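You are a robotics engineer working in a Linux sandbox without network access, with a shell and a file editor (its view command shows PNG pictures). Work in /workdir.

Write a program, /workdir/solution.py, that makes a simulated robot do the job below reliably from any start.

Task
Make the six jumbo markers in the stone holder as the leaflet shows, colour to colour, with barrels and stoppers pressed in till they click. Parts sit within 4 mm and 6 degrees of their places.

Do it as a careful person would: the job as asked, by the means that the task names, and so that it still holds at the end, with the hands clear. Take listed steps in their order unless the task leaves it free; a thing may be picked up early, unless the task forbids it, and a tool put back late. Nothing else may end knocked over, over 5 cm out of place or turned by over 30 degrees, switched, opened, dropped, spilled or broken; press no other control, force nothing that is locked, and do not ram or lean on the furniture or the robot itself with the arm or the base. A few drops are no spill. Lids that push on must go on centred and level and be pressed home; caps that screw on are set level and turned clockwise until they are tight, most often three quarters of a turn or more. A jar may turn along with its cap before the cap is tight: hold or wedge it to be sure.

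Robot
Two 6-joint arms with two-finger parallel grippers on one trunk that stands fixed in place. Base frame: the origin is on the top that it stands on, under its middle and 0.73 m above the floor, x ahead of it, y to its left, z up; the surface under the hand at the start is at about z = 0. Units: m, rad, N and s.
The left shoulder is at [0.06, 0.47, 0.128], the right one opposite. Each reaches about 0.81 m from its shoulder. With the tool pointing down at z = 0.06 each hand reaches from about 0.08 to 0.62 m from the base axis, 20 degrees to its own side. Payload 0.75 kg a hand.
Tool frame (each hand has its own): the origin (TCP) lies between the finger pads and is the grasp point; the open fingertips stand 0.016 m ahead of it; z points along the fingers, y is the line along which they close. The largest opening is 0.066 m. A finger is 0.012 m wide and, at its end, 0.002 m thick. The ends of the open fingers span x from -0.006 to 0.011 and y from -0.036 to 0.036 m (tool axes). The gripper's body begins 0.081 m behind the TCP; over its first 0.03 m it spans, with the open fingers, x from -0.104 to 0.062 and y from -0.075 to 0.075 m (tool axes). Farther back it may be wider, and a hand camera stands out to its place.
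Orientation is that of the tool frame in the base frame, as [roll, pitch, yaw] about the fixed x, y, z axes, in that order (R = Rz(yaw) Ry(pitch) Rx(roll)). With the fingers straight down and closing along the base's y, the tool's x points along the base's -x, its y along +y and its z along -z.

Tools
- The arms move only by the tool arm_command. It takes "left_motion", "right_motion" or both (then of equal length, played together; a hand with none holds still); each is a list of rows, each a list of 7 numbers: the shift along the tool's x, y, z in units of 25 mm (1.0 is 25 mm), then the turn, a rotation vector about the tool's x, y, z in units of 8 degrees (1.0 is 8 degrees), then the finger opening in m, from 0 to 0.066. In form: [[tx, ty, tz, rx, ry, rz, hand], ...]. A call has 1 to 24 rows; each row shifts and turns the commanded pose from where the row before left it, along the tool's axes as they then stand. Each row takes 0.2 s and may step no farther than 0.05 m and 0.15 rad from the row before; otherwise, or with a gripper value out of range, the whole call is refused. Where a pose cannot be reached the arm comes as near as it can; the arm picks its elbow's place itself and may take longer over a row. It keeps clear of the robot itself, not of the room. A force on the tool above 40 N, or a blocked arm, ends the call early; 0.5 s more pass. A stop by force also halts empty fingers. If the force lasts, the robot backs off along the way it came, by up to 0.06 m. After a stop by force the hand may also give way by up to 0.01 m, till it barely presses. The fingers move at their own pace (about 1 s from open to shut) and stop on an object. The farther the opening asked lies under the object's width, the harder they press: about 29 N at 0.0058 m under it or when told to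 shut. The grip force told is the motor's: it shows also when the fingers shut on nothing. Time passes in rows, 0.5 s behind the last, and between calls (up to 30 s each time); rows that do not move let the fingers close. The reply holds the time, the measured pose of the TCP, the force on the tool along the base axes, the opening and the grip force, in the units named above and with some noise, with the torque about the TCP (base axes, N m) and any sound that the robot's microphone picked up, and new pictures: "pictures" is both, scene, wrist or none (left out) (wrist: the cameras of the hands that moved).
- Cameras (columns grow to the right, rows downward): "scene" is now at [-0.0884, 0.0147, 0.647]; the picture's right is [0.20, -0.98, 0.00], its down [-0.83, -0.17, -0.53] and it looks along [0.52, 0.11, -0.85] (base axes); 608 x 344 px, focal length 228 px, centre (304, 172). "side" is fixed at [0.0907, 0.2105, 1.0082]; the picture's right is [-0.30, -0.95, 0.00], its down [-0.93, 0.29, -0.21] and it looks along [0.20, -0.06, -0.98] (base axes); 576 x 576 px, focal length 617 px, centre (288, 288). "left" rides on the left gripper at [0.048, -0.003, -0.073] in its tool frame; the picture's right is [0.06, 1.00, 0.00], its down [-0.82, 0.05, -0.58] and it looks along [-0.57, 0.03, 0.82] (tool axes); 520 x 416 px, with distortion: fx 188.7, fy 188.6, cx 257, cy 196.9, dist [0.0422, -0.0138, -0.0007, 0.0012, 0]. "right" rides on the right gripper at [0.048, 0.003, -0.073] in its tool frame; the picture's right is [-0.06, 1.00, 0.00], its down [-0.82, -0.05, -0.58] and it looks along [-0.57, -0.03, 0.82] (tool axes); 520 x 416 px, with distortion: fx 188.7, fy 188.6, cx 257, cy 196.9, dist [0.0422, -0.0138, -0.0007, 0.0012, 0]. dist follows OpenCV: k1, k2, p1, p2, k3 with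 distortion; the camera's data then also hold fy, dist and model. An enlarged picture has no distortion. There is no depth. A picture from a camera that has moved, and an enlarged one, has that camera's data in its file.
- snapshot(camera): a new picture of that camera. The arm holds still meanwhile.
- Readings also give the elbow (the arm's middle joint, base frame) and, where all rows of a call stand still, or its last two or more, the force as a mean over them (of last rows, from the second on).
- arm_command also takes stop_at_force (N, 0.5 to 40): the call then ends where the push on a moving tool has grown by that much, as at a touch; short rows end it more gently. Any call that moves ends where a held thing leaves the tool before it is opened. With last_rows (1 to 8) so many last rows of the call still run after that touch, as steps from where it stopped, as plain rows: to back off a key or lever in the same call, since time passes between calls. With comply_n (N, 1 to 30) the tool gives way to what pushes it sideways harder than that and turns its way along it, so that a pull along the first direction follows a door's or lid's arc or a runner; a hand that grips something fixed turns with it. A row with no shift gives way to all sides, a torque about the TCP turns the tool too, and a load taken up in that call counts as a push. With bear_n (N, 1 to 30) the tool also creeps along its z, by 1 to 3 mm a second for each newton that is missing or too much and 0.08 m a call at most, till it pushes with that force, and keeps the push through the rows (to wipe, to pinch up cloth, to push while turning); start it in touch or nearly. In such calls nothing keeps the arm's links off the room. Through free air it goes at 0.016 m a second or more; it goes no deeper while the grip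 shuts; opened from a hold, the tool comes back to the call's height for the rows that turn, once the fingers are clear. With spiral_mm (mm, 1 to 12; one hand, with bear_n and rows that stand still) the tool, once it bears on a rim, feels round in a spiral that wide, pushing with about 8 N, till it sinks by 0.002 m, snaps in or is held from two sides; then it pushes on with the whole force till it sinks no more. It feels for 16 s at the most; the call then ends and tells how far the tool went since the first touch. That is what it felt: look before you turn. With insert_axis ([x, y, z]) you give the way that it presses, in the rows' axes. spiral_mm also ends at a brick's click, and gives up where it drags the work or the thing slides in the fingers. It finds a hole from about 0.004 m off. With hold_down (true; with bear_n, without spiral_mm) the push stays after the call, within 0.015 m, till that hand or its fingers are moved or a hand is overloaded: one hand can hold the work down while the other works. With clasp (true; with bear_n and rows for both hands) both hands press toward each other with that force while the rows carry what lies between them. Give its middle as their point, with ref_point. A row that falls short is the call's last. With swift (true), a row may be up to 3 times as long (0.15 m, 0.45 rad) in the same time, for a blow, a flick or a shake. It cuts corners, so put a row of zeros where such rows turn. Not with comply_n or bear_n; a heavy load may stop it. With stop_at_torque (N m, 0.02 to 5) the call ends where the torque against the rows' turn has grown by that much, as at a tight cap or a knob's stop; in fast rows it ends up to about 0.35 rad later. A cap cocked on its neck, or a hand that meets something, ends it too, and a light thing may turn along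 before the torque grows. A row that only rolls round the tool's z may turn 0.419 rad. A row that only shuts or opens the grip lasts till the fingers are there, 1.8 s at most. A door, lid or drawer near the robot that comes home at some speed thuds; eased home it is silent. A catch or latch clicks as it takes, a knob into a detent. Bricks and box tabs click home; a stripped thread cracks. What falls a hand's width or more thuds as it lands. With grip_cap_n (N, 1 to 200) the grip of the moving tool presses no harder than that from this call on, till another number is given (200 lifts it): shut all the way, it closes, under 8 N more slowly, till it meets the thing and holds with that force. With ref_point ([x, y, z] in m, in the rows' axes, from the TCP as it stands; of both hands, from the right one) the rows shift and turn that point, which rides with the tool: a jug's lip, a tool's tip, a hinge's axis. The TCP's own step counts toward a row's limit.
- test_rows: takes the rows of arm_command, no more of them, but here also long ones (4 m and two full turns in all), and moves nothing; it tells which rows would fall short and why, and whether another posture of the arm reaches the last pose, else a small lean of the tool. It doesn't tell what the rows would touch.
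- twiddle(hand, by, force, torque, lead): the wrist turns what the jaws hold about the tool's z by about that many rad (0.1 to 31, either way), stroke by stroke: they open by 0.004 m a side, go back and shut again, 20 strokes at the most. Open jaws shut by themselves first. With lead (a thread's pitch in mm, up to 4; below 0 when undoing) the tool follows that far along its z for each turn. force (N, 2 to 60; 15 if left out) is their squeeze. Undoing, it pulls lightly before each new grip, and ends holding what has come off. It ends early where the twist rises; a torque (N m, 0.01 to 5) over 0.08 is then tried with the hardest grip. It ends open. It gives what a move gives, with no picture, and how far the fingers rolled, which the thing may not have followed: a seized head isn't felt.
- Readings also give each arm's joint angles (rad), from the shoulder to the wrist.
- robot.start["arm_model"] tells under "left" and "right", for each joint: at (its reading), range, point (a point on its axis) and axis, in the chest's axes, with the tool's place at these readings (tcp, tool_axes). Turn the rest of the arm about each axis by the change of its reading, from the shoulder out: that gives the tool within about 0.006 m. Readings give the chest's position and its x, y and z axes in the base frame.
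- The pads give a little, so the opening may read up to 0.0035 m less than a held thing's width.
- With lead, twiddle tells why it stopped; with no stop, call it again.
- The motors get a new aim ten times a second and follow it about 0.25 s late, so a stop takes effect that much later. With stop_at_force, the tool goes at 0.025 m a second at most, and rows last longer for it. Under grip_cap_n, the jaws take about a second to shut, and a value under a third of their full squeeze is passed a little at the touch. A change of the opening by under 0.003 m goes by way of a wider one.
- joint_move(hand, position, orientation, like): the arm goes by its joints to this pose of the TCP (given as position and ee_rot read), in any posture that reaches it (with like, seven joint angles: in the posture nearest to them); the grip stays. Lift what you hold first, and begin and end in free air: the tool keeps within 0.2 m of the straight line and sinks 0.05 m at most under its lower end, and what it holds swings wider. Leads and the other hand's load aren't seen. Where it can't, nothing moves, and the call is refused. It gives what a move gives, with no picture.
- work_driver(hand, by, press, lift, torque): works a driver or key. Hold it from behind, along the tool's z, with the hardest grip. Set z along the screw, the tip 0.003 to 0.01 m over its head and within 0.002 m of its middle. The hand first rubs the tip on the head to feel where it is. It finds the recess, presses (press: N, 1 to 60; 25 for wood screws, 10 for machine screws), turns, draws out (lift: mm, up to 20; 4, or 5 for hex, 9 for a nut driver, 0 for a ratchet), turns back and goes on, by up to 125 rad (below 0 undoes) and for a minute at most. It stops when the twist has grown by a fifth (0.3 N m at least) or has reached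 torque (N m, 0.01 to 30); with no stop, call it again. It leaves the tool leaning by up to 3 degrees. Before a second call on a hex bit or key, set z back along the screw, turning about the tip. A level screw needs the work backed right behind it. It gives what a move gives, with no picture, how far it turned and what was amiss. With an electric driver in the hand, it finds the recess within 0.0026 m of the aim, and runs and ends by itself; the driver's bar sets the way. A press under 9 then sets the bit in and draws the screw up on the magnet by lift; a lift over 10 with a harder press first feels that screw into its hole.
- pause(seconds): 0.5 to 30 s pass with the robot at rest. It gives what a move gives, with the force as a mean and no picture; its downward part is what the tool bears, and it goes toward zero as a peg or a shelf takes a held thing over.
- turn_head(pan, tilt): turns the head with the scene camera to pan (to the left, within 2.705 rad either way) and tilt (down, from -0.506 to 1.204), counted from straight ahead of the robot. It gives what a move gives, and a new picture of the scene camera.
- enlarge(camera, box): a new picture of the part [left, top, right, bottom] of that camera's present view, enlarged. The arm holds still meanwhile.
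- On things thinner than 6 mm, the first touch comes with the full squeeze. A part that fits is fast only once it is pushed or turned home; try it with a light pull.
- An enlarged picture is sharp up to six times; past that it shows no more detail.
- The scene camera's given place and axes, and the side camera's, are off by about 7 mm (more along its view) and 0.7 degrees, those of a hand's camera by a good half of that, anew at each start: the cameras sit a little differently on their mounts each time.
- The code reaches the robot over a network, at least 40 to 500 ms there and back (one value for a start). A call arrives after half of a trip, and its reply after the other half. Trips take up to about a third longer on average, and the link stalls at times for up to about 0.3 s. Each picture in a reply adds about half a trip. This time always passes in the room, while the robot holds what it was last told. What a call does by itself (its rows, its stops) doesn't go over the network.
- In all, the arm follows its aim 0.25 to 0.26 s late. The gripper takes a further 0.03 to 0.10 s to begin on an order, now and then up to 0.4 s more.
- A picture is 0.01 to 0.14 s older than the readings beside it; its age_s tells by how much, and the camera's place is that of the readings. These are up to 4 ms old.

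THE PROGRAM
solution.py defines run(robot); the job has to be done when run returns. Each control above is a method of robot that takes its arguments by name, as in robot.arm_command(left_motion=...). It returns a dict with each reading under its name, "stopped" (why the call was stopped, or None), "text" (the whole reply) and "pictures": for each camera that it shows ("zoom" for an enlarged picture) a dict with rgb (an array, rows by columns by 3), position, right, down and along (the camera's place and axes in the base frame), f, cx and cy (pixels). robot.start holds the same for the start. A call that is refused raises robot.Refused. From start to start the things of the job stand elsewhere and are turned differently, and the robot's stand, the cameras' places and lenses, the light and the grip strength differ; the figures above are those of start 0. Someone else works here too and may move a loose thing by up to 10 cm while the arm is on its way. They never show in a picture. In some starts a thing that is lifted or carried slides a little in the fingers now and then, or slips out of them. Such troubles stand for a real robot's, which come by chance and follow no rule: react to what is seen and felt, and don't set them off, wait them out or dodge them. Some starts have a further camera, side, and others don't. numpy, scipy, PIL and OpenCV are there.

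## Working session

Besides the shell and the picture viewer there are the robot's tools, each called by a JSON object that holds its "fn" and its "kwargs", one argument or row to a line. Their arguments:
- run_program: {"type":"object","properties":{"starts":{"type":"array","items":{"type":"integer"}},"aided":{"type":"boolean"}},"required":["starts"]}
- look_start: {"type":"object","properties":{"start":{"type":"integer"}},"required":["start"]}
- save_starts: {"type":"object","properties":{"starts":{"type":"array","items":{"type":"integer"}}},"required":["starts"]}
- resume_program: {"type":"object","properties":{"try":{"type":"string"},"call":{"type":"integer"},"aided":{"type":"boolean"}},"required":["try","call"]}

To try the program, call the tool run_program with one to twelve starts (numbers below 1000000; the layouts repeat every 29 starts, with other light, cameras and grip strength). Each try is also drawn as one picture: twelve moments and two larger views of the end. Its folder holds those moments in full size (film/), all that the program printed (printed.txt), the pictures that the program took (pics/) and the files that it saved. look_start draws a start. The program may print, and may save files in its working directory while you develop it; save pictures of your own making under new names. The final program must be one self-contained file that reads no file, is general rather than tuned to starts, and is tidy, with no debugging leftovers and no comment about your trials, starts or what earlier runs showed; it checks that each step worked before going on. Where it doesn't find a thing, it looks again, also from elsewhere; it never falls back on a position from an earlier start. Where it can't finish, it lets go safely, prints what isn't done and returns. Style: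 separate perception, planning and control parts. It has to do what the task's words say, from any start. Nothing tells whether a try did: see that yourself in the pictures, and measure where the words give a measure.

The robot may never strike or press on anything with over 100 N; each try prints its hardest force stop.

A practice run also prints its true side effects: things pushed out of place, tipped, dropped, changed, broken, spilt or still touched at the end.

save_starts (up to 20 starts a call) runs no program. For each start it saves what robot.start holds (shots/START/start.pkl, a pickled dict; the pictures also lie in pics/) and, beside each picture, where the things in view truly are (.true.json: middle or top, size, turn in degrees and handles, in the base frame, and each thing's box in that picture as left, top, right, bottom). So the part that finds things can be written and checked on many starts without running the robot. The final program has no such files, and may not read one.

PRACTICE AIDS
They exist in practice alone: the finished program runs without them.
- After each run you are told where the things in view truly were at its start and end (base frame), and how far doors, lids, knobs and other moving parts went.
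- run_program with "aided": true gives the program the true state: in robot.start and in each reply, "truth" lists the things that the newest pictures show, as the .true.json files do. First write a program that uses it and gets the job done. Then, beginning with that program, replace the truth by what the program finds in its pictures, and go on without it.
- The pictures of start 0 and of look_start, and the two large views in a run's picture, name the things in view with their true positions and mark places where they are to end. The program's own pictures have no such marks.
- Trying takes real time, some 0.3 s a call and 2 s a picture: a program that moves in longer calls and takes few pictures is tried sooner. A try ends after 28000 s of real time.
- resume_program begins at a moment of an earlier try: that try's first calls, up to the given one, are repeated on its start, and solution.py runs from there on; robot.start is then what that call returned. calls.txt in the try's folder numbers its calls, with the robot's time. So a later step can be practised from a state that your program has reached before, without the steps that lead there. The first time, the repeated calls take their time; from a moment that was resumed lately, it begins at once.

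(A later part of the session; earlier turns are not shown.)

```bash
cd /workdir; cat src/c_vision.py
```

```text
# ======================================================================================
# Perception: fitting outlines to pictures
# ======================================================================================

# Colours as shares of red, green and blue. Shade and sheen move a paint along the line to the table's wood.
WOOD = np.array([0.43, 0.34, 0.23], np.float32)
PAINTS = np.array([(0.76, 0.14, 0.10), (0.66, 0.29, 0.05), (0.53, 0.44, 0.03),
                   (0.19, 0.59, 0.22), (0.14, 0.26, 0.60), (0.37, 0.16, 0.47)], np.float32)
HUES = unit(PAINTS - WOOD)
NARROW = np.array([2.0, 2.0, 2.0, 0.7, 1.5, 1.0], np.float32)     # how much a step aside of that line counts
FAINTEST = np.array([0.13, 0.13, 0.11, 0.10, 0.22, 0.11], np.float32)  # the least tint of a painted pixel
EDGE_NOISE = 0.5  # pixels
EDGE_VOTES = 80   # neighbouring edge points err alike, so an outline counts as so many of them at most


def soft(x, width):
    return np.clip(x / width + 0.5, 0.0, 1.0)


def shares(rgb):
    return (rgb + 0.01 * WOOD) / (rgb.sum(-1, keepdims=True) + 0.01)


def tint(rgb, paint):
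    """How far a colour lies from the wood's toward a paint's."""
    away = shares(rgb) - WOOD
    along = (away * HUES[paint]).sum(-1)
    return np.maximum(along - NARROW[paint] * np.sqrt(np.maximum((away ** 2).sum(-1) - along ** 2, 0.0)), -0.03)


def white_balanced(rgb):
    """The picture with the table's wood brought to its usual colour."""
    colours = shares(rgb[::6, ::6].reshape(-1, 3))
    wooden = colours[(norm(colours - WOOD, axis=1) < 0.085) & (rgb[::6, ::6].max(-1).ravel() > 0.25)]
    return rgb * np.clip(WOOD / np.median(np.vstack([wooden, WOOD]), axis=0), 0.88, 1.12)


class View:
    """An undistorted picture, its camera as stated, and where it shows each paint and where it is dark."""

    def __init__(self, picture):
        self.rgb = white_balanced(picture["rgb"].astype(np.float32) / 255)
        self.height, self.width = self.rgb.shape[:2]
        self.f = picture["f"]
        self.centre = np.array([picture["cx"], picture["cy"]]) - 0.5
        axes = np.column_stack([picture["right"], picture["down"], picture["along"]])
        self.stated = Pose(picture["position"], Rotation.from_matrix(axes).as_matrix())
        self.smooth = cv2.GaussianBlur(self.rgb, (0, 0), 0.7)
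        _, self.saturation, self.value = cv2.split(cv2.cvtColor(self.smooth, cv2.COLOR_RGB2HSV))
        layers = [soft(tint(self.smooth, paint) - FAINTEST[paint], 0.06) * soft(self.value - 0.055, 0.03)
                  for paint in range(6)]
        layers.append(soft(0.55 - self.value / np.median(self.value), 0.2))
        self.paints = np.array([cv2.blur(layer.astype(np.float32), (3, 3)) for layer in layers])
        self.masked = np.zeros(self.rgb.shape[:2], np.uint8)  # pixels that the fingers cover

    def pixels(self, camera, points):
        local = (points - camera.p) @ camera.R
        return local[..., :2] / np.maximum(local[..., 2:], 1e-3) * self.f + self.centre

    def inside(self, pixels, margin=3):
        return ((pixels > margin) & (pixels < np.array([self.width, self.height]) - 1 - margin)).all(-1)

    def lookup(self, image, pixels, layer=None):
        column = np.clip(np.rint(pixels[..., 0]), 0, self.width - 1).astype(int)
        row = np.clip(np.rint(pixels[..., 1]), 0, self.height - 1).astype(int)
        return image[row, column] if layer is None else image[layer, row, column]

    def shows(self, camera, points):
        pixels = self.pixels(camera, points)
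        ahead = (points - camera.p) @ camera.axis > 0.02
        return ahead & self.inside(pixels) & (self.lookup(self.masked, pixels) == 0)


class Outline:
    """Points on expected edges, with their tangents, outward directions and kinds."""

    def __init__(self, strokes=()):
        strokes = [s for s in strokes if len(s[0])]
        self.points, self.tangents, self.outward = (
            np.vstack([s[i] for s in strokes]) if strokes else np.zeros((0, 3)) for i in range(3))
        self.kinds = np.repeat([s[3] for s in strokes], [len(s[0]) for s in strokes]).astype(int)

    def __len__(self):
        return len(self.points)

    def __getitem__(self, which):
        chosen = Outline()
        for name, values in vars(self).items():
            setattr(chosen, name, values[which])
        return chosen


def arc(centre, e1, e2, radius, start, end, count):
    angles = (start + (np.arange(count) + 0.5) / max(count, 1) * (end - start))[:, None]
    radial = np.cos(angles) * e1 + np.sin(angles) * e2
    return centre + radius * radial, np.cos(angles) * e2 - np.sin(angles) * e1, radial


def segment(a, b, outward, count):
    steps = ((np.arange(count) + 0.5) / max(count, 1))[:, None]
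    return a + steps * (b - a), np.tile(unit(b - a), (count, 1)), np.tile(outward, (count, 1))


def part_strokes(part, pose, eye, f):
    """The silhouette of a part seen from eye, and the rim of its bore."""
    axis, toward = pose.axis, eye - pose.p
    eye_height = toward @ axis
    eye_radius = max(norm(toward - eye_height * axis), 1e-6)
    e1 = unit(toward - eye_height * axis)
    e2 = np.cross(axis, e1)
    density = min(f / norm(toward) / 3.0, 900.0)
    strokes = []
    # Seen from close by, the shaded plug of a standing stopper is lost beside the bright rim of its head.
    in_shade = part.shape is STOPPER and axis[2] > 0.9 and norm(toward) < 0.35
    for piece in part.shape.pieces[:1 if in_shade else None]:
        kind = part.colour if piece.look == OWN else piece.look
        corners = piece.corners
        limits = [np.pi if eye_height > corners[0][1] else 0.0]  # each face shows up to this angle
        for (r0, z0), (r1, z1) in zip(corners, corners[1:]):
            slope = (r1 - r0) / (z0 - z1)
            limit = np.arccos(np.clip((r0 - slope * (eye_height - z0)) / eye_radius, -1, 1))
            limits.append(limit)
            if 0.2 < limit < np.pi - 0.2:
                seen = (z0 - z1) * eye_radius / norm(toward - axis * (z0 + z1) / 2)
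                for side in (1, -1):
                    radial = np.cos(limit) * e1 + side * np.sin(limit) * e2
                    strokes.append((*segment(pose.p + r0 * radial + z0 * axis, pose.p + r1 * radial + z1 * axis,
                                             radial, int(min(seen * density, 45))), kind))
        limits.append(np.pi if eye_height < corners[-1][1] else 0.0)
        for i, (radius, height) in enumerate(corners):
            if (i == 0 and not piece.ends[0]) or (i == len(corners) - 1 and not piece.ends[1]):
                continue
            count = int(round(abs(limits[i] - limits[i + 1]) * max(radius * density, 3.0)))
            for side in (1, -1):
                strokes.append((*arc(pose.p + height * axis, e1, side * e2, radius,
                                     limits[i], limits[i + 1], count), kind))
    if part.shape.bore and eye_height > 0.25 * eye_radius:
        count = max(12, int(2 * np.pi * part.shape.bore * density))
        strokes.append((*arc(pose.p, e1, e2, part.shape.bore, 0, 2 * np.pi, count), DARK))
    return strokes


def block_strokes(block, free_holes, eye):
    """The far edges of the grey holder, or the empty holes of a wooden rack."""
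    pose = block.pose
    if block.hole_radius:
        return [(*arc(block.hole(i), pose.R[:, 0], pose.R[:, 1], block.hole_radius, 0, 2 * np.pi, 16), DARK)
                for i in free_holes]
    corners = pose(np.array([(-1, -1, 2), (1, -1, 2), (1, 1, 2), (-1, 1, 2)]) * block.size / 2)
    strokes = []
    for a, b in zip(corners, np.roll(corners, -1, 0)):
        outward = unit(np.cross(b - a, UP))
        if (eye - a) @ outward < 0:
            strokes.append((*segment(a, b, outward, int(norm(b - a) / 0.005)), PALE))
    return strokes


def finger_strokes(opening):
    """The edges of both fingertips in the grip's frame."""
    strokes = []
    for side in (-1, 1):
        near, far, back, outer, outer_back = (
            np.array([x, side * (opening / 2 + y), TIP + z]) for x, y, z in (
                (0.0048, 0.0, 0.0), (-0.0048, 0.0, 0.0), (-0.0130, 0.0022, -0.02),
                (0.0048, 0.0015, 0.0), (0.0085, 0.0108, -0.02)))
        inward = np.array([0.0, -side, 0.0])
        strokes += [(*segment(near, far, inward, 12), DARK), (*segment(far, back, inward, 20), DARK),
                    (*segment(outer, outer_back, UP - inward, 24), DARK)]
    return strokes


def mask_fingers(view, mount, opening):
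    """Mark the pixels that the fingers cover; mount is the camera's pose in the grip's frame."""
    for side in (-1, 1):
        corners = np.array([(x, side * (opening / 2 + y), TIP + z) for x, y, z in (
            (0.006, -0.001, 0.001), (-0.006, -0.001, 0.001), (0.006, 0.003, 0.001), (-0.03, 0.003, -0.06),
            (0.017, 0.032, -0.055), (0.017, 0.09, -0.055), (-0.03, 0.09, -0.06))])
        cv2.fillConvexPoly(view.masked, cv2.convexHull(view.pixels(mount, corners).astype(np.int32)), 1)


def hidden(points, eye, solids, blocks=(), swell=0.0):
    """Which points lie behind or within the blocks or the (shape, pose) solids, swollen by so much."""
    covered = np.zeros(len(points), bool)
    for shape, pose in solids:
        start = (eye - pose.p) @ pose.R
        rays = (points - eye) @ pose.R
        for piece in shape.pieces:
            radius = max(r for r, _ in piece.corners) - 0.0004 + swell
            top, bottom = piece.corners[0][1] - 0.0015 + swell, piece.corners[-1][1] + 0.001 - swell
            a = np.maximum((rays[:, :2] ** 2).sum(1), 1e-12)
            b = rays[:, :2] @ start[:2]
            root = np.sqrt(np.maximum(b * b - a * (start[:2] @ start[:2] - radius ** 2), 0.0))
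            levels = (np.array([[top], [bottom]]) - start[2]) / (rays[:, 2] + 1e-12)
            enter = np.maximum((-b - root) / a, levels.min(0))
            leave = np.minimum((-b + root) / a, levels.max(0))
            covered |= (enter < leave) & (enter < 1.0) & (leave > 0.0)
    for block in blocks:
        half = np.array(block.size) / 2
        start = (eye - block.pose.p) @ block.pose.R - UP * half[2]
        rays = (points - eye) @ block.pose.R + 1e-12
        faces = np.array([(half - 0.0005 - start) / rays, (0.0005 - half - start) / rays])
        enter, leave = faces.min(0).max(1), faces.max(0).min(1)
        covered |= (enter < leave) & (enter < 1.0) & (leave > 0.0)
    return covered


def sample(image, pixels):
    pixels = pixels.astype(np.float32)
    return cv2.remap(image, pixels[..., 0], pixels[..., 1], cv2.INTER_LINEAR, borderMode=cv2.BORDER_REPLICATE)


def find_edges(view, camera, outline, reach):
    """Search across each outline point for its edge: the pixel found, the normal and whether it was found."""
    expected = view.pixels(camera, outline.points)
    along = view.pixels(camera, outline.points + 1e-4 * outline.tangents) - expected
    normals = np.c_[-along[:, 1], along[:, 0]] / (norm(along, axis=1, keepdims=True) + 1e-12)
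    outward = view.pixels(camera, outline.points + 1e-4 * outline.outward) - expected
    normals *= np.where((normals * outward).sum(1, keepdims=True) < 0, -1.0, 1.0)
    offsets = np.arange(-reach - 5, reach + 5.01, 0.5)
    rungs = expected[:, None] + offsets[None, :, None] * normals[:, None]
    colours, smooth = sample(view.rgb, rungs), sample(view.smooth, rungs)
    _, saturation, value = cv2.split(cv2.cvtColor(smooth, cv2.COLOR_RGB2HSV))
    kinds = outline.kinds[:, None]
    painted = tint(smooth, np.minimum(kinds, 5)) * soft(value - 0.045, 0.03)
    likeness = np.select([kinds == DARK, kinds == PALE], [-np.log(value + 0.05) / 0.35, -saturation / 0.35], painted / 0.08)

    middle = np.arange(10, len(offsets) - 10)
    before, after = colours[:, middle - 2], colours[:, middle + 2]
    contrast = norm(after - before, axis=2) / (norm(after + before, axis=2) / 2 + 0.08)
    fitting = np.maximum(likeness[:, middle - 5], likeness[:, middle - 10]) - likeness[:, middle + 5]
    score = np.minimum(fitting, 1) * (fitting > 0.4) * contrast * np.exp(-0.5 * (offsets[middle] / reach) ** 2)
    best = middle[score.argmax(1)]

    rows, window = np.arange(len(best))[:, None], best[:, None] + np.arange(-4, 5)
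    profile = colours[rows, window]
    slopes = np.einsum("ijk,ik->ij", np.diff(profile, axis=1), profile[:, -1] - profile[:, 0])
    slopes = np.maximum(slopes - 0.15 * slopes.max(1, keepdims=True), 0)
    shift = offsets[best] + slopes @ (np.arange(-4, 4) + 0.5) * 0.5 / (slopes.sum(1) + 1e-9)
    found = expected + shift[:, None] * normals
    return found, normals, (score.max(1) > 0.04) & view.inside(found)


@dataclass
class Fit:
    """A camera pose that lays an outline on a picture's edges."""
    camera: Pose
    outline: Outline
    matched: np.ndarray      # per outline point: its edge was found where the pose puts it

    def count(self):
        return int(self.matched.sum())

    def share(self):
        return self.count() / max(len(self.outline), 1)

    def merit(self):
        """The share, made less where it rests on few points."""
        return self.count() / (len(self.outline) + 6)


def rigid(points):
    return np.zeros((len(points), 3, 0))


def fit_camera(view, camera, outline_from, slack, reaches, pivot=None, prior=None, play=rigid):
    """Move the camera until outline_from(camera) lies on the picture's edges, sought within each reach in turn.

    slack is how far (m, then rad about the pivot) the result is expected to lie from the prior pose.
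    play(points) gives further ways in which the points may have moved, each by as much as is to be expected.
    """
    prior = prior or camera
    pivot = camera.p if pivot is None else pivot
    played = np.zeros(play(np.zeros((1, 3))).shape[2])
    stiffness = np.r_[1.0 / np.repeat(slack, 6 // len(slack)) ** 2, np.ones(len(played))]
    for reach in reaches:
        outline = outline_from(camera)
        if len(outline) < 8:
            return Fit(camera, outline, np.zeros(len(outline), bool))
        ways = play(outline.points)
        outline.points = outline.points + ways @ played
        found, normals, valid = find_edges(view, camera, outline, reach)
        for _ in range(4):
            misses = ((found - view.pixels(camera, outline.points)) * normals).sum(1)
            local = (outline.points - camera.p) @ camera.R
            gradient = np.c_[normals, -(normals * local[:, :2]).sum(1) / local[:, 2]] * view.f / local[:, 2:]
            gradient = gradient @ camera.R.T
            jacobian = np.c_[-gradient, np.cross(gradient, outline.points - pivot), np.einsum("ij,ijk->ik", gradient, ways)]
            weights = valid / (1 + (misses / (0.3 * reach)) ** 2) * min(1.0, EDGE_VOTES / len(outline)) / EDGE_NOISE ** 2
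            back = prior @ camera.inverse()
            pull = np.r_[back(pivot) - pivot, rotvec_of(back.R), -played]
            normal = jacobian.T @ (jacobian * weights[:, None]) + np.diag(stiffness)
            step = np.linalg.solve(normal, jacobian.T @ (weights * misses) + stiffness * pull)
            camera = camera.turned(turn(step[3:6]), pivot).shifted(step[:3])
            outline.points, played = outline.points + ways @ step[6:], played + step[6:]
    return Fit(camera, outline, valid & (np.abs(misses) < 1.0))


def best_shift(view, camera, outline, shifts, depth=0.003):
    """Of these shifts of an outline, the one that leaves most paint inside and least outside; and its score."""
    painted = outline.kinds < DARK
    outline = outline[painted if painted.any() else outline.kinds == DARK]
    outline = outline[::max(1, len(outline) // 100)]
    if not len(outline):
        return np.zeros(3), 0.0
    score = -0.2 * norm(shifts, axis=1)
    for sign in (1, -1):
        pixels = view.pixels(camera, (outline.points - sign * depth * outline.outward)[None] + shifts[:, None])
        score += sign * (view.lookup(view.paints, pixels, outline.kinds[None]) * view.inside(pixels)).mean(1)
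    return shifts[score.argmax()], score.max()


def solids_of(parts):
    return [(part.shape, part.pose) for part in parts]


def visible(view, camera, world, outline, but=None, also_hiding=()):
    """Which points of an outline the picture shows: not hidden, and not set against their own paint."""
    parts = [part for part in world.located() if part is not but]
    shown = view.shows(camera, outline.points)
    shown &= ~hidden(outline.points, camera.p, solids_of(parts) + list(also_hiding), world.blocks())
    beyond = camera.p + 3 * (outline.points + 0.001 * outline.outward - camera.p)
    for colour in set(outline.kinds[shown]):
        painted = shown & (outline.kinds == colour)
        shown[painted] = ~hidden(beyond[painted], camera.p, solids_of(part for part in parts if part.colour == colour))
    return shown


def world_outline(view, camera, world, things, also_hiding=()):
    """The visible outline of these parts and blocks."""
    strokes = []
    for thing in things:
        if isinstance(thing, Block):
            strokes += block_strokes(thing, world.free_holes(thing), camera.p)
        elif view.inside(view.pixels(camera, thing.pose.p), -250):
            strokes += part_strokes(thing, thing.pose, camera.p, view.f)
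    outline = Outline(strokes)
    outline = outline[view.shows(camera, outline.points)]
    return outline[visible(view, camera, world, outline, None, also_hiding)]


def part_outline(view, camera, part, pose):
    """A part's outline as far as it lies in the picture and the part itself does not hide it."""
    outline = Outline(part_strokes(part, pose, camera.p, view.f))
    return outline[view.inside(view.pixels(camera, outline.points))
                   & ~hidden(outline.points, camera.p, [(part.shape, pose)])]


def fit_mount(view, stated, opening):
    """The camera's pose in the grip's frame, from the fingertips in its picture."""
    outline = Outline(finger_strokes(opening))
    shifts = lattice((0.016, 0.001), (0.012, 0.001), (0.018, 0.002))
    light = np.log(view.value + 0.03)
    few = outline[::3]
    outside, inside = (view.lookup(light, view.pixels(stated, (few.points + d * few.outward)[None] - shifts[:, None]))
                       for d in (0.001, -0.001))
    start = stated.shifted(shifts[np.argmax(np.clip(outside - inside, -1, 0.7).sum(1))])
    return fit_camera(view, start, lambda camera: outline[view.shows(camera, outline.points)],
                      (0.02, 0.002), (6, 4, 3, 2))


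def fit_part(view, camera, part, pose, slack, pivot, shown):
    """Fit one part's pose, starting from pose, to those of its outline's points that shown(outline) lets through."""
    def outline_from(moved):
        outline = part_outline(view, moved, part, pose)
        placed = outline[:]
        placed.points = (camera @ moved.inverse())(outline.points)
        return outline[shown(placed)]

    reaches = np.clip(np.rint(np.array([0.003, 0.002, 0.001, 0.0, 0.0]) * view.f / norm(pose.p - camera.p)), 2, 10)
    fit = fit_camera(view, camera, outline_from, slack, reaches, pivot)
    moved = camera @ fit.camera.inverse() @ pose
    return Pose(moved.p, attitude(moved.axis)), fit
```

```bash
cd /workdir; cat src/d1_survey.py src/d2_eye.py
```

```text
# ======================================================================================
# Perception: finding things anywhere in a picture
# ======================================================================================

WORK_AREA = np.array([(0.0, 0.35, 0.0), (0.0, -0.35, 0.0), (0.56, -0.42, 0.0), (0.56, 0.4, 0.0),
                      (0.45, 0.56, 0.14), (0.12, 0.56, 0.14)])
CELL = 0.0035
SIZE_TELLS = 0.2  # up to this distance, a part's size in the picture tells how far off it is
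TABLE = np.stack(np.meshgrid(np.arange(-0.02, 0.66, CELL), np.arange(-0.55, 0.62, CELL), 0.0, indexing="ij"), -1)[:, :, 0]
HOLE = Shape("hole", 0.0, 0.0074, (Piece(((0.0074, 0.0), (0.0074, -0.0001)), DARK),))


def overview(robot):
    """A sharp picture of the work area, put together from four enlargements."""
    wide = View(robot.turn_head(pan=0.1, tilt=1.0)["pictures"]["scene"])
    corners, frame = wide.pixels(wide.stated, WORK_AREA), np.array([wide.width, wide.height])
    size = frame * min(0.5, (np.ptp(corners, axis=0) / frame).max() / 2)
    origin = np.clip((corners.min(0) + corners.max(0)) / 2 - size, 0, frame - 2 * size)
    tiles = [[robot.enlarge(camera="scene", box=np.r_[origin + size * (i, j), origin + size * (i + 1, j + 1)].tolist())
              ["pictures"]["zoom"] for i in range(2)] for j in range(2)]
    return View(dict(tiles[0][0], rgb=np.vstack([np.hstack([tile["rgb"] for tile in row]) for row in tiles])))


class Survey:
    """Brings the world up to date with one picture, taken from a known camera pose."""

    def __init__(self, world, view, camera):
        self.world, self.view, self.camera = world, view, camera

    def update(self, held):
        """Find the blocks and all parts that are neither fitted nor held. What is hidden keeps its pose."""
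        world = self.world
        if not self.find_holder():
            raise Trouble("the holder is not in sight")
        parts = [part for part in world.parts.values() if not part.fitted and part not in held]
        for shape, rack in world.racks.items():
            self.find_rack(rack, shape, [part for part in parts if part.shape is shape
                                         and (part.block is rack or not part.local)])
        if world.leaflet is None:
            world.leaflet = self.find_leaflet()
        world.bare_spots = self.find_bare_spots()
        for part in parts:
            if not part.block:
                part.put(self.find_loose(part, not_at=part.not_at) or part.local)

    def at_height(self, point, height):
        """The point on the same line of sight at another height."""
        eye = self.camera.p
        return eye + (point - eye) * (height - eye[2]) / (point[2] - eye[2])

    def likeness(self, shape, top, spots):
        """For each paint and spot: how well a part standing there, with its top at that height, fits the picture."""
        outline = Outline(part_strokes(Part(shape, 0), Pose(), np.array([0.4, 0.0, 0.6]), 800.0))
        outline = outline[(outline.points[:, 2] > -0.05) & (outline.kinds == (DARK if shape is HOLE else 0))]
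        outline = outline[::max(1, len(outline) // 16)]
        toward = unit((self.camera.p - spots) * LEVEL)
        across = np.cross(UP, toward)
        score = 0.0
        for sign in (1, -1):
            for x, y, z in outline.points - sign * 0.0025 * outline.outward:
                pixels = self.view.pixels(self.camera, spots * LEVEL + x * toward + y * across + (top + z) * UP)
                score += sign * self.view.lookup(self.view.paints, pixels, slice(None)) * self.view.inside(pixels)
        return score / len(outline)

    # ---------------------------------------------------------------- holder and racks

    def search_block(self, block, maps):
        """The three poses in which a block's holes collect the most from these maps, one over the table for each hole."""
        best, yaws = np.full(TABLE.shape[:2], -np.inf), np.zeros(TABLE.shape[:2])
        for yaw in np.radians(np.arange(0, 360, 2.5)):
            steps = np.rint(block.holes @ turn(yaw * UP)[:2, :2].T / CELL).astype(int)
            total = sum(np.roll(layer, -step, (0, 1)) for layer, step in zip(maps, steps))
            yaws, best = np.where(total > best, yaw, yaws), np.maximum(total, best)
        if block.pose:
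            best[norm(TABLE - block.pose.p, axis=-1) > 0.16] = -np.inf
        for other in self.world.blocks():
            if other is not block and other.size[1] > block.size[1]:  # a small rack's holes also match a large one's
                best[other.covers(TABLE)] = -np.inf
        poses = []
        for _ in range(3):
            cell = np.unravel_index(best.argmax(), best.shape)
            poses.append(on_table(*TABLE[cell][:2], yaws[cell]))
            best[norm(TABLE - TABLE[cell], axis=-1) < 0.015] = -np.inf
        return poses

    def fit_block(self, block, pose):
        """Set a block down near this pose where its outline fits best; return the share of it that fits."""
        block.pose = pose
        things = self.world.with_parts(block)
        middle = pose.p + UP * np.mean([block.size[2]] + [part.local.p[2] for part in things[1:]])
        fit = fit_camera(self.view, self.camera, lambda camera: world_outline(self.view, camera, self.world, things),
                         (0.01, 0.01, 0.01, 0.01, 0.01, 0.05), (6, 4, 3, 2), middle)
        moved = self.camera @ fit.camera.inverse()
        block.pose = on_table(*self.at_height(moved(middle), middle[2])[:2], (moved @ pose).yaw)
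        note("  block", block.name, block.pose.p, fit.count(), round(fit.share(), 2), len(things) - 1)  # DEV
        return fit.share() if fit.count() > 40 else 0.0

    def find_holder(self):
        holder, before = self.world.holder, self.world.holder.pose
        for colour in range(6):
            self.world.parts[CAP, colour].stand_in(holder, colour, FITTED_TOP[CAP])
        if before and self.fit_block(holder, before) > 0.65:
            return True
        maps = self.likeness(CAP, FITTED_TOP[CAP], TABLE)[:6]
        for part in self.world.with_parts(holder)[1:]:
            if part.fitted and part.shape is not CAP:
                maps[part.colour] += self.likeness(part.shape, FITTED_TOP[part.shape], TABLE)[part.colour]
        found = self.fit_block(holder, self.search_block(holder, maps)[0]) > 0.4
        holder.pose = holder.pose if found else before
        return found

    def fill_rack(self, shape, parts, pose):
        """See which of these parts stand in which holes of their rack if it has this pose, and fit it."""
        rack = self.world.racks[shape]
        spots = pose(np.c_[rack.holes, np.zeros(len(rack.holes))]) + lattice((0.004, 0.002), (0.004, 0.002), (0, 1))[:, None]
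        likeness = self.likeness(shape, RACKED_TOP[shape], spots).max(1)[[part.colour for part in parts]]
        for part in parts:
            part.put(None)
        for row, hole in zip(*linear_sum_assignment(-likeness)):
            if likeness[row, hole] > 0.4:
                parts[row].stand_in(rack, hole, RACKED_TOP[shape])
        return self.fit_block(rack, pose)

    def find_rack(self, rack, shape, parts):
        before = rack.pose
        if before and self.fill_rack(shape, parts, before) > 0.65:
            return True
        layer = 0.7 * self.likeness(HOLE, rack.size[2], TABLE)[DARK]
        if parts:
            layer = np.maximum(layer, self.likeness(shape, RACKED_TOP[shape], TABLE)[[p.colour for p in parts]].max(0))
        pose = max(self.search_block(rack, [layer] * len(rack.holes)), key=lambda pose: self.fill_rack(shape, parts, pose))
        found = self.fill_rack(shape, parts, pose) > 0.4
        if not found:
            rack.pose = before
            for part in parts:
                part.put(None)
        return found

    # ---------------------------------------------------------------- loose parts

    def seeds(self, part, area):
        """Spots of the table or of a block's top where the part's paint shows and nothing known explains it."""
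        cells = TABLE + part.shape.radius * UP
        pixels = self.view.pixels(self.camera, cells)
        paint = self.view.lookup(self.view.paints, pixels, part.colour) * self.view.shows(self.camera, cells)
        painted = paint > 0.2
        others = [(other.shape, other.pose) for other in self.world.located()
                  if other.colour == part.colour and other is not part]
        paint[painted] *= ~hidden(cells[painted], self.camera.p, others, swell=0.004)
        blobs = cv2.blur(paint, (3, 3)) - cv2.blur(paint, (13, 13))
        blobs[~area] = 0
        for _ in range(4):
            if blobs.max() < 0.3:
                break
            point = cells.reshape(-1, 3)[blobs.argmax()]
            blobs[norm(cells - point, axis=-1) < 0.025] = 0
            yield point * LEVEL
            for block in self.world.blocks():
                above = self.at_height(point, point[2] + block.size[2])
                if block.covers(above):
                    yield above - point[2] * UP

    def guesses(self, part, spot):
        """The few ways of standing or lying near a spot that suit the part's paint best."""
        shape, scored = part.shape, []
        for axis in (*level_directions(24), *([UP, -UP] if shape is STOPPER else [])):
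            pose = resting(shape, spot, axis)
            shifts = lattice((0.01, 0.002), (0.01, 0.002), (shape.length / 2, 0.002)) @ pose.R.T
            outline = part_outline(self.view, self.camera, part, pose)
            shift, score = best_shift(self.view, self.camera, outline, shifts[abs(shifts[:, 2]) < 0.001], 0.0015)
            scored.append((score + (axis[2] > 0.5), pose.shifted(shift)))
        return [pose for _, pose in sorted(scored, key=lambda entry: -entry[0])[:5]]

    def try_pose(self, part, pose):
        """Fit a loose part from this pose on: the fit's merit and the pose."""
        view, camera = self.view, self.camera
        height = pose(part.shape.tip / 2)[2]
        shifts = lattice((0.0028, 0.0007), (0.0028, 0.0007), (0.0, 1.0)) @ attitude(pose.p - camera.p).T
        pose = pose.shifted(best_shift(view, camera, part_outline(view, camera, part, pose), shifts, 0.0008)[0])
        fitted, fit = fit_part(view, camera, part, pose, (0.005, 0.005, 0.005, 0.01, 0.01, 0.2), pose(part.shape.tip / 2),
                               lambda outline: visible(view, camera, self.world, outline, part))
        seen = len(fit.outline) / max(len(part_outline(view, camera, part, fitted)), 1)
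        usual = np.interp(pose.axis[2], (-1, 0, 1), (-0.2, 0.0, 0.1))  # most stoppers stand on their plugs
        middle = fitted(part.shape.tip / 2)
        note("   loose", part.name, pose.p * 1000, pose.axis, fit.count(), round(fit.share(), 2), round(seen, 2), (middle[2] - height) * 1000)  # DEV
        if norm(middle - camera.p) > SIZE_TELLS:
            fitted = fitted.shifted(self.at_height(middle, height) - middle)
        return (fit.share() * min(1.0, 0.4 + seen) + usual) * (fit.count() >= 12), fitted

    def find_loose(self, part, near=(0.0, 0.0, 0.0), radius=np.inf, not_at=()):
        """The pose of a part that stands or lies about, or None."""
        area = (norm((TABLE - near) * LEVEL, axis=-1) < radius) & ~self.world.behind_leaflet(TABLE)
        for spot in not_at:
            area &= norm((TABLE - spot) * LEVEL, axis=-1) > 0.025
        tries = [self.try_pose(part, pose) for spot in self.seeds(part, area) for pose in self.guesses(part, spot)]
        merit, pose = max(tries, key=lambda entry: entry[0], default=(0.0, None))
        note("  found", part.name, round(merit, 2), sorted([round(t[0], 2) for t in tries])[::-1][:8])  # DEV
        return pose if merit > 0.6 else None

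    # ---------------------------------------------------------------- surroundings

    def find_leaflet(self):
        """The ends of the foot of the leaflet, a large white sheet that stands behind the work."""
        pixels = self.view.pixels(self.camera, TABLE)
        saturation, value = (self.view.lookup(image, pixels) for image in (self.view.saturation, self.view.value))
        shown = self.view.inside(pixels)
        white = shown & (saturation < 0.6 * np.median(saturation[shown])) & (value > 0.85 * np.median(value[shown]))
        white &= ~self.world.holder.covers(TABLE, 0.03) & (TABLE[..., 0] > 0.25) & (abs(TABLE[..., 1]) < 0.5)
        white = cv2.morphologyEx(white.astype(np.uint8), cv2.MORPH_CLOSE, np.ones((3, 3)))
        _, labels, stats, _ = cv2.connectedComponentsWithStats(cv2.morphologyEx(white, cv2.MORPH_OPEN, np.ones((5, 5))))
        if len(stats) < 2 or stats[1:, cv2.CC_STAT_AREA].max() * CELL ** 2 < 0.01:
            return None
        sheet = labels == 1 + stats[1:, cv2.CC_STAT_AREA].argmax()
        rim = cv2.convexHull(TABLE[sheet][:, :2].astype(np.float32))[:, 0].astype(float)
        sides = np.roll(rim, -1, 0) - rim
        foot = unit(sides[np.argmax(-sides[:, 1])])
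        back = np.array([-foot[1], foot[0]])
        low = rim[rim @ back < (rim @ back).min() + 0.03] @ foot
        return np.array([np.r_[(rim @ back).min() * back + end * foot, 0.0] for end in (low.min(), low.max())])

    def find_bare_spots(self):
        """Spots in front of the robot round which the picture shows nothing but the table's own colour."""
        pixels = self.view.pixels(self.camera, TABLE)
        colour = self.view.lookup(self.view.smooth, pixels)
        tint = colour / (colour.sum(-1, keepdims=True) + 1e-3)
        shown = self.view.inside(pixels)
        plain = shown & (norm(tint - np.median(tint[shown], axis=0), axis=-1) < 0.06)
        bare = cv2.erode(plain.astype(np.uint8), np.ones((21, 21)))
        return TABLE[::7, ::7][bare[::7, ::7] > 0]


# ======================================================================================
# Perception: a hand's camera
# ======================================================================================

class Eye:
    """Takes a hand's pictures and knows where its camera sits in the grip's frame."""

    def __init__(self, robot, side):
        self.robot, self.side, self.mount = robot, side, None

    def enlarged(self, zoom, top=0.0):
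        raw = self.robot.start["pictures"][self.side]
        height, width = np.array(raw["rgb"].shape[:2]) / zoom
        box = [raw["cx"] - width / 2, top * height, raw["cx"] + width / 2, (top + 1) * height]
        return View(self.robot.enlarge(camera=self.side, box=[float(x) for x in box])["pictures"]["zoom"])

    def calibrate(self, grip, opening):
        """Find the camera's place from the open fingertips; return whether they showed clearly."""
        view = self.enlarged(2.2, 0.4)
        fit = fit_mount(view, grip.inverse() @ view.stated, opening)
        self.mount = fit.camera
        shown_fit("mount", view, fit, self.mount.p * 1000)  # DEV
        return fit.share() > 0.75

    def look(self, world, grip, opening, zoom=1.8):
        view = self.enlarged(zoom)
        mask_fingers(view, self.mount, opening)
        return CloseLook(world, view, self.mount, grip)


class CloseLook:
    """What one picture from a hand's camera tells about the hand, the part in it and the things before it."""

    def __init__(self, world, view, mount, grip):
        self.world, self.view, self.mount = world, view, mount
        self.camera = grip @ mount
        self.held = []        # the shape in the fingers, with its pose in the grip's frame
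        self.located = False  # whether a block has told where the camera is

    @property
    def grip(self):
        return self.camera @ self.mount.inverse()

    def hiding(self, camera):
        return [(shape, camera @ self.mount.inverse() @ in_hand) for shape, in_hand in self.held]

    def block_outline(self, block, camera, but=None):
        things = [thing for thing in self.world.with_parts(block) if thing is not but]
        return world_outline(self.view, camera, self.world, things, self.hiding(camera))

    def clearest_block(self):
        return max(self.world.blocks(), key=lambda block: len(self.block_outline(block, self.camera)))

    def locate(self, block, span, but=None, farthest=np.inf):
        """Find the camera's true pose from a block that is within span of where it should show.

        A block that shows farther off than that, or turned by as much at arm's length, has been moved.
        """
        shifts = lattice((span, span / 12), (span, span / 12), (span / 2, span / 6))
        shift, _ = best_shift(self.view, self.camera, self.block_outline(block, self.camera, but), shifts)
        fit = fit_camera(self.view, self.camera.shifted(-shift), lambda camera: self.block_outline(block, camera, but),
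                         (span / 2, span), (12, 8, 5, 3, 2, 2), prior=self.camera, play=block.leaning)
        shown_fit("locate " + block.name, self.view, fit, (fit.camera.p - self.camera.p) * 1000, np.degrees(rotvec_of(fit.camera.R @ self.camera.R.T)))  # DEV
        jump = self.grip.inverse() @ fit.camera @ self.mount.inverse()
        if fit.share() > 0.45 and fit.count() > 50 and max(norm(jump.p), 0.15 * norm(rotvec_of(jump.R))) < farthest:
            self.camera, self.located = fit.camera, True
        return self.located

    def fit_near(self, part, pose, span, slack, foot=None):
        """Fit a part whose top is within span of this pose's. With a foot, it stands in a hole and leans about that point."""
        def shown(outline):
            return visible(self.view, self.camera, self.world, outline, part, self.hiding(self.camera))

        outline = part_outline(self.view, self.camera, part, pose)
        outline = outline[shown(outline) & (outline.points[:, 2] > pose.p[2] - 0.03)]
        shift, _ = best_shift(self.view, self.camera, outline, lattice((span, 0.001), (span, 0.001), (0.002, 0.002)), 0.0015)
        if foot is None:
            pivot, moved = pose(part.shape.tip / 2), pose.shifted(shift)
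        else:
            pivot, moved = foot, pose.turned(turn_onto(pose.p - foot, pose.p + shift - foot), foot)
        fits = [fit_part(self.view, self.camera, part, start, slack, pivot, shown) for start in (pose, moved)]
        return max(fits, key=lambda entry: entry[1].count())

    def measure(self, part, pose, span):
        """The true pose of a part that is within span of this pose, or None if it does not show there."""
        if part.hole is None:
            found, fit = self.fit_near(part, pose, span, (0.003, 0.003, 0.002, 0.01, 0.01, 0.1))
        else:
            foot = part.block.hole(part.hole, part.block.rim - FOOT)
            found, fit = self.fit_near(part, pose, span, (0.0006, 0.0006, 0.0002, 0.02, 0.02, 0.001), foot)
        shown_fit("measure " + part.name, self.view, fit, (found.p - pose.p) * 1000, found.axis)  # DEV
        return found if fit.share() > 0.45 and fit.count() > 20 else None

    def measure_held(self, part, in_hand, settled):
        """A held part's pose in the grip's frame, or None if it does not show.

        It may have slid or swung between the pads. The last pose only gives way to a clearly better one.
        """
        view, mount = self.view, self.mount

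        def shown(outline):
            return view.shows(mount, outline.points)

        def fitted(pose, slack=(0.003, 0.001, 0.003, 0.01, 0.03 if part.shape is STOPPER else 0.06, 0.01)):
            return fit_part(view, mount, part, pose, slack, PINCH, shown)

        def between_pads(pose):
            return norm(np.cross(pose.p - PINCH, pose.axis)) < part.shape.radius + 0.002

        def swung(angle):
            pose = in_hand.turned(turn([0.0, angle, 0.0]), PINCH)
            outline = part_outline(view, mount, part, pose)
            along = np.column_stack([np.cross([0.0, 1.0, 0.0], pose.axis), [0.0, 1.0, 0.0], pose.axis])
            shifts = lattice((0.006, 0.001), (0.0, 1.0), (0.016, 0.001)) @ along.T
            shift, score = best_shift(view, mount, outline[shown(outline)], shifts, 0.001)
            return score, pose.shifted(shift)

        pose, fit = fitted(in_hand, (1e-5, 1e-4)) if settled else fitted(in_hand)
        shown_fit("held kept " + part.name, view, fit, pose.p * 1000, np.degrees(slant_of(pose)), pose(part.shape.tip) * 1000)  # DEV
        if fit.share() < 0.85:
            bands = np.radians(np.arange(-50, 55, 3)).reshape(7, -1)
            tries = [fitted(max(map(swung, band), key=lambda entry: entry[0])[1]) for band in bands]
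            moved, moved_fit = fitted(max(tries, key=lambda entry: entry[1].merit() * between_pads(entry[0]))[0])
            shown_fit("held moved " + part.name, view, moved_fit, moved.p * 1000, np.degrees(slant_of(moved)), moved(part.shape.tip) * 1000)  # DEV
            if moved_fit.merit() > fit.merit() + 0.1 and between_pads(moved):
                pose, fit = moved, moved_fit
        if fit.merit() < 0.35:
            return None
        self.held = [(part.shape, pose)]
        return pose

    def shows_core(self, barrel):
        """Whether a barrel holds its core: the core's top is lighter than the wall above it, an empty bore darker."""
        pose = self.measure(barrel, barrel.pose, 0.004) or barrel.pose
        eye, mouth = pose.inverse()(self.camera.p), lattice((0.0056, 0.0004), (0.0056, 0.0004), (0.0, 1.0))
        mouth = mouth[norm(mouth, axis=1) < 0.0056]
        off_axis = norm((mouth + (mouth - eye) * (FITTED_TOP[BARREL] - FITTED_TOP[CORE]) / eye[2]) * LEVEL, axis=1)
        light = self.view.lookup(self.view.value, self.view.pixels(self.camera, pose(mouth)))
        top, wall = light[off_axis < 0.0055], light[(off_axis > 0.0072) & (off_axis < 0.0105)]
        note("  core?", len(top), len(wall), np.median(top) / np.median(wall))  # DEV
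        return min(len(top), len(wall)) > 10 and bool(np.median(top) > 0.9 * np.median(wall))

    def search_seat(self, part):
        """The pose of a barrel or stopper that stands loosely in its own cap or barrel, or None."""
        seat, tries = self.world.final_seat(part), []
        for depth in np.arange(seat.depth, 0.0, -0.003):
            pose = seat.pose.shifted((seat.depth - depth) * seat.pose.axis)
            tries.append(self.fit_near(part, pose, 0.15 * part.shape.length, (0.0006, 0.0006, 0.002, 0.1, 0.1, 0.001),
                                       seat.host.pose.p))
        pose, fit = max(tries, key=lambda entry: entry[1].merit())
        shown_fit("in seat " + part.name, self.view, fit, (pose.p - seat.pose.p) * 1000, pose.axis)  # DEV
        return pose if fit.merit() > 0.6 else None

    def search(self, part, near=(0.0, 0.0, 0.0), radius=np.inf):
        return Survey(self.world, self.view, self.camera).find_loose(part, near, radius)
```

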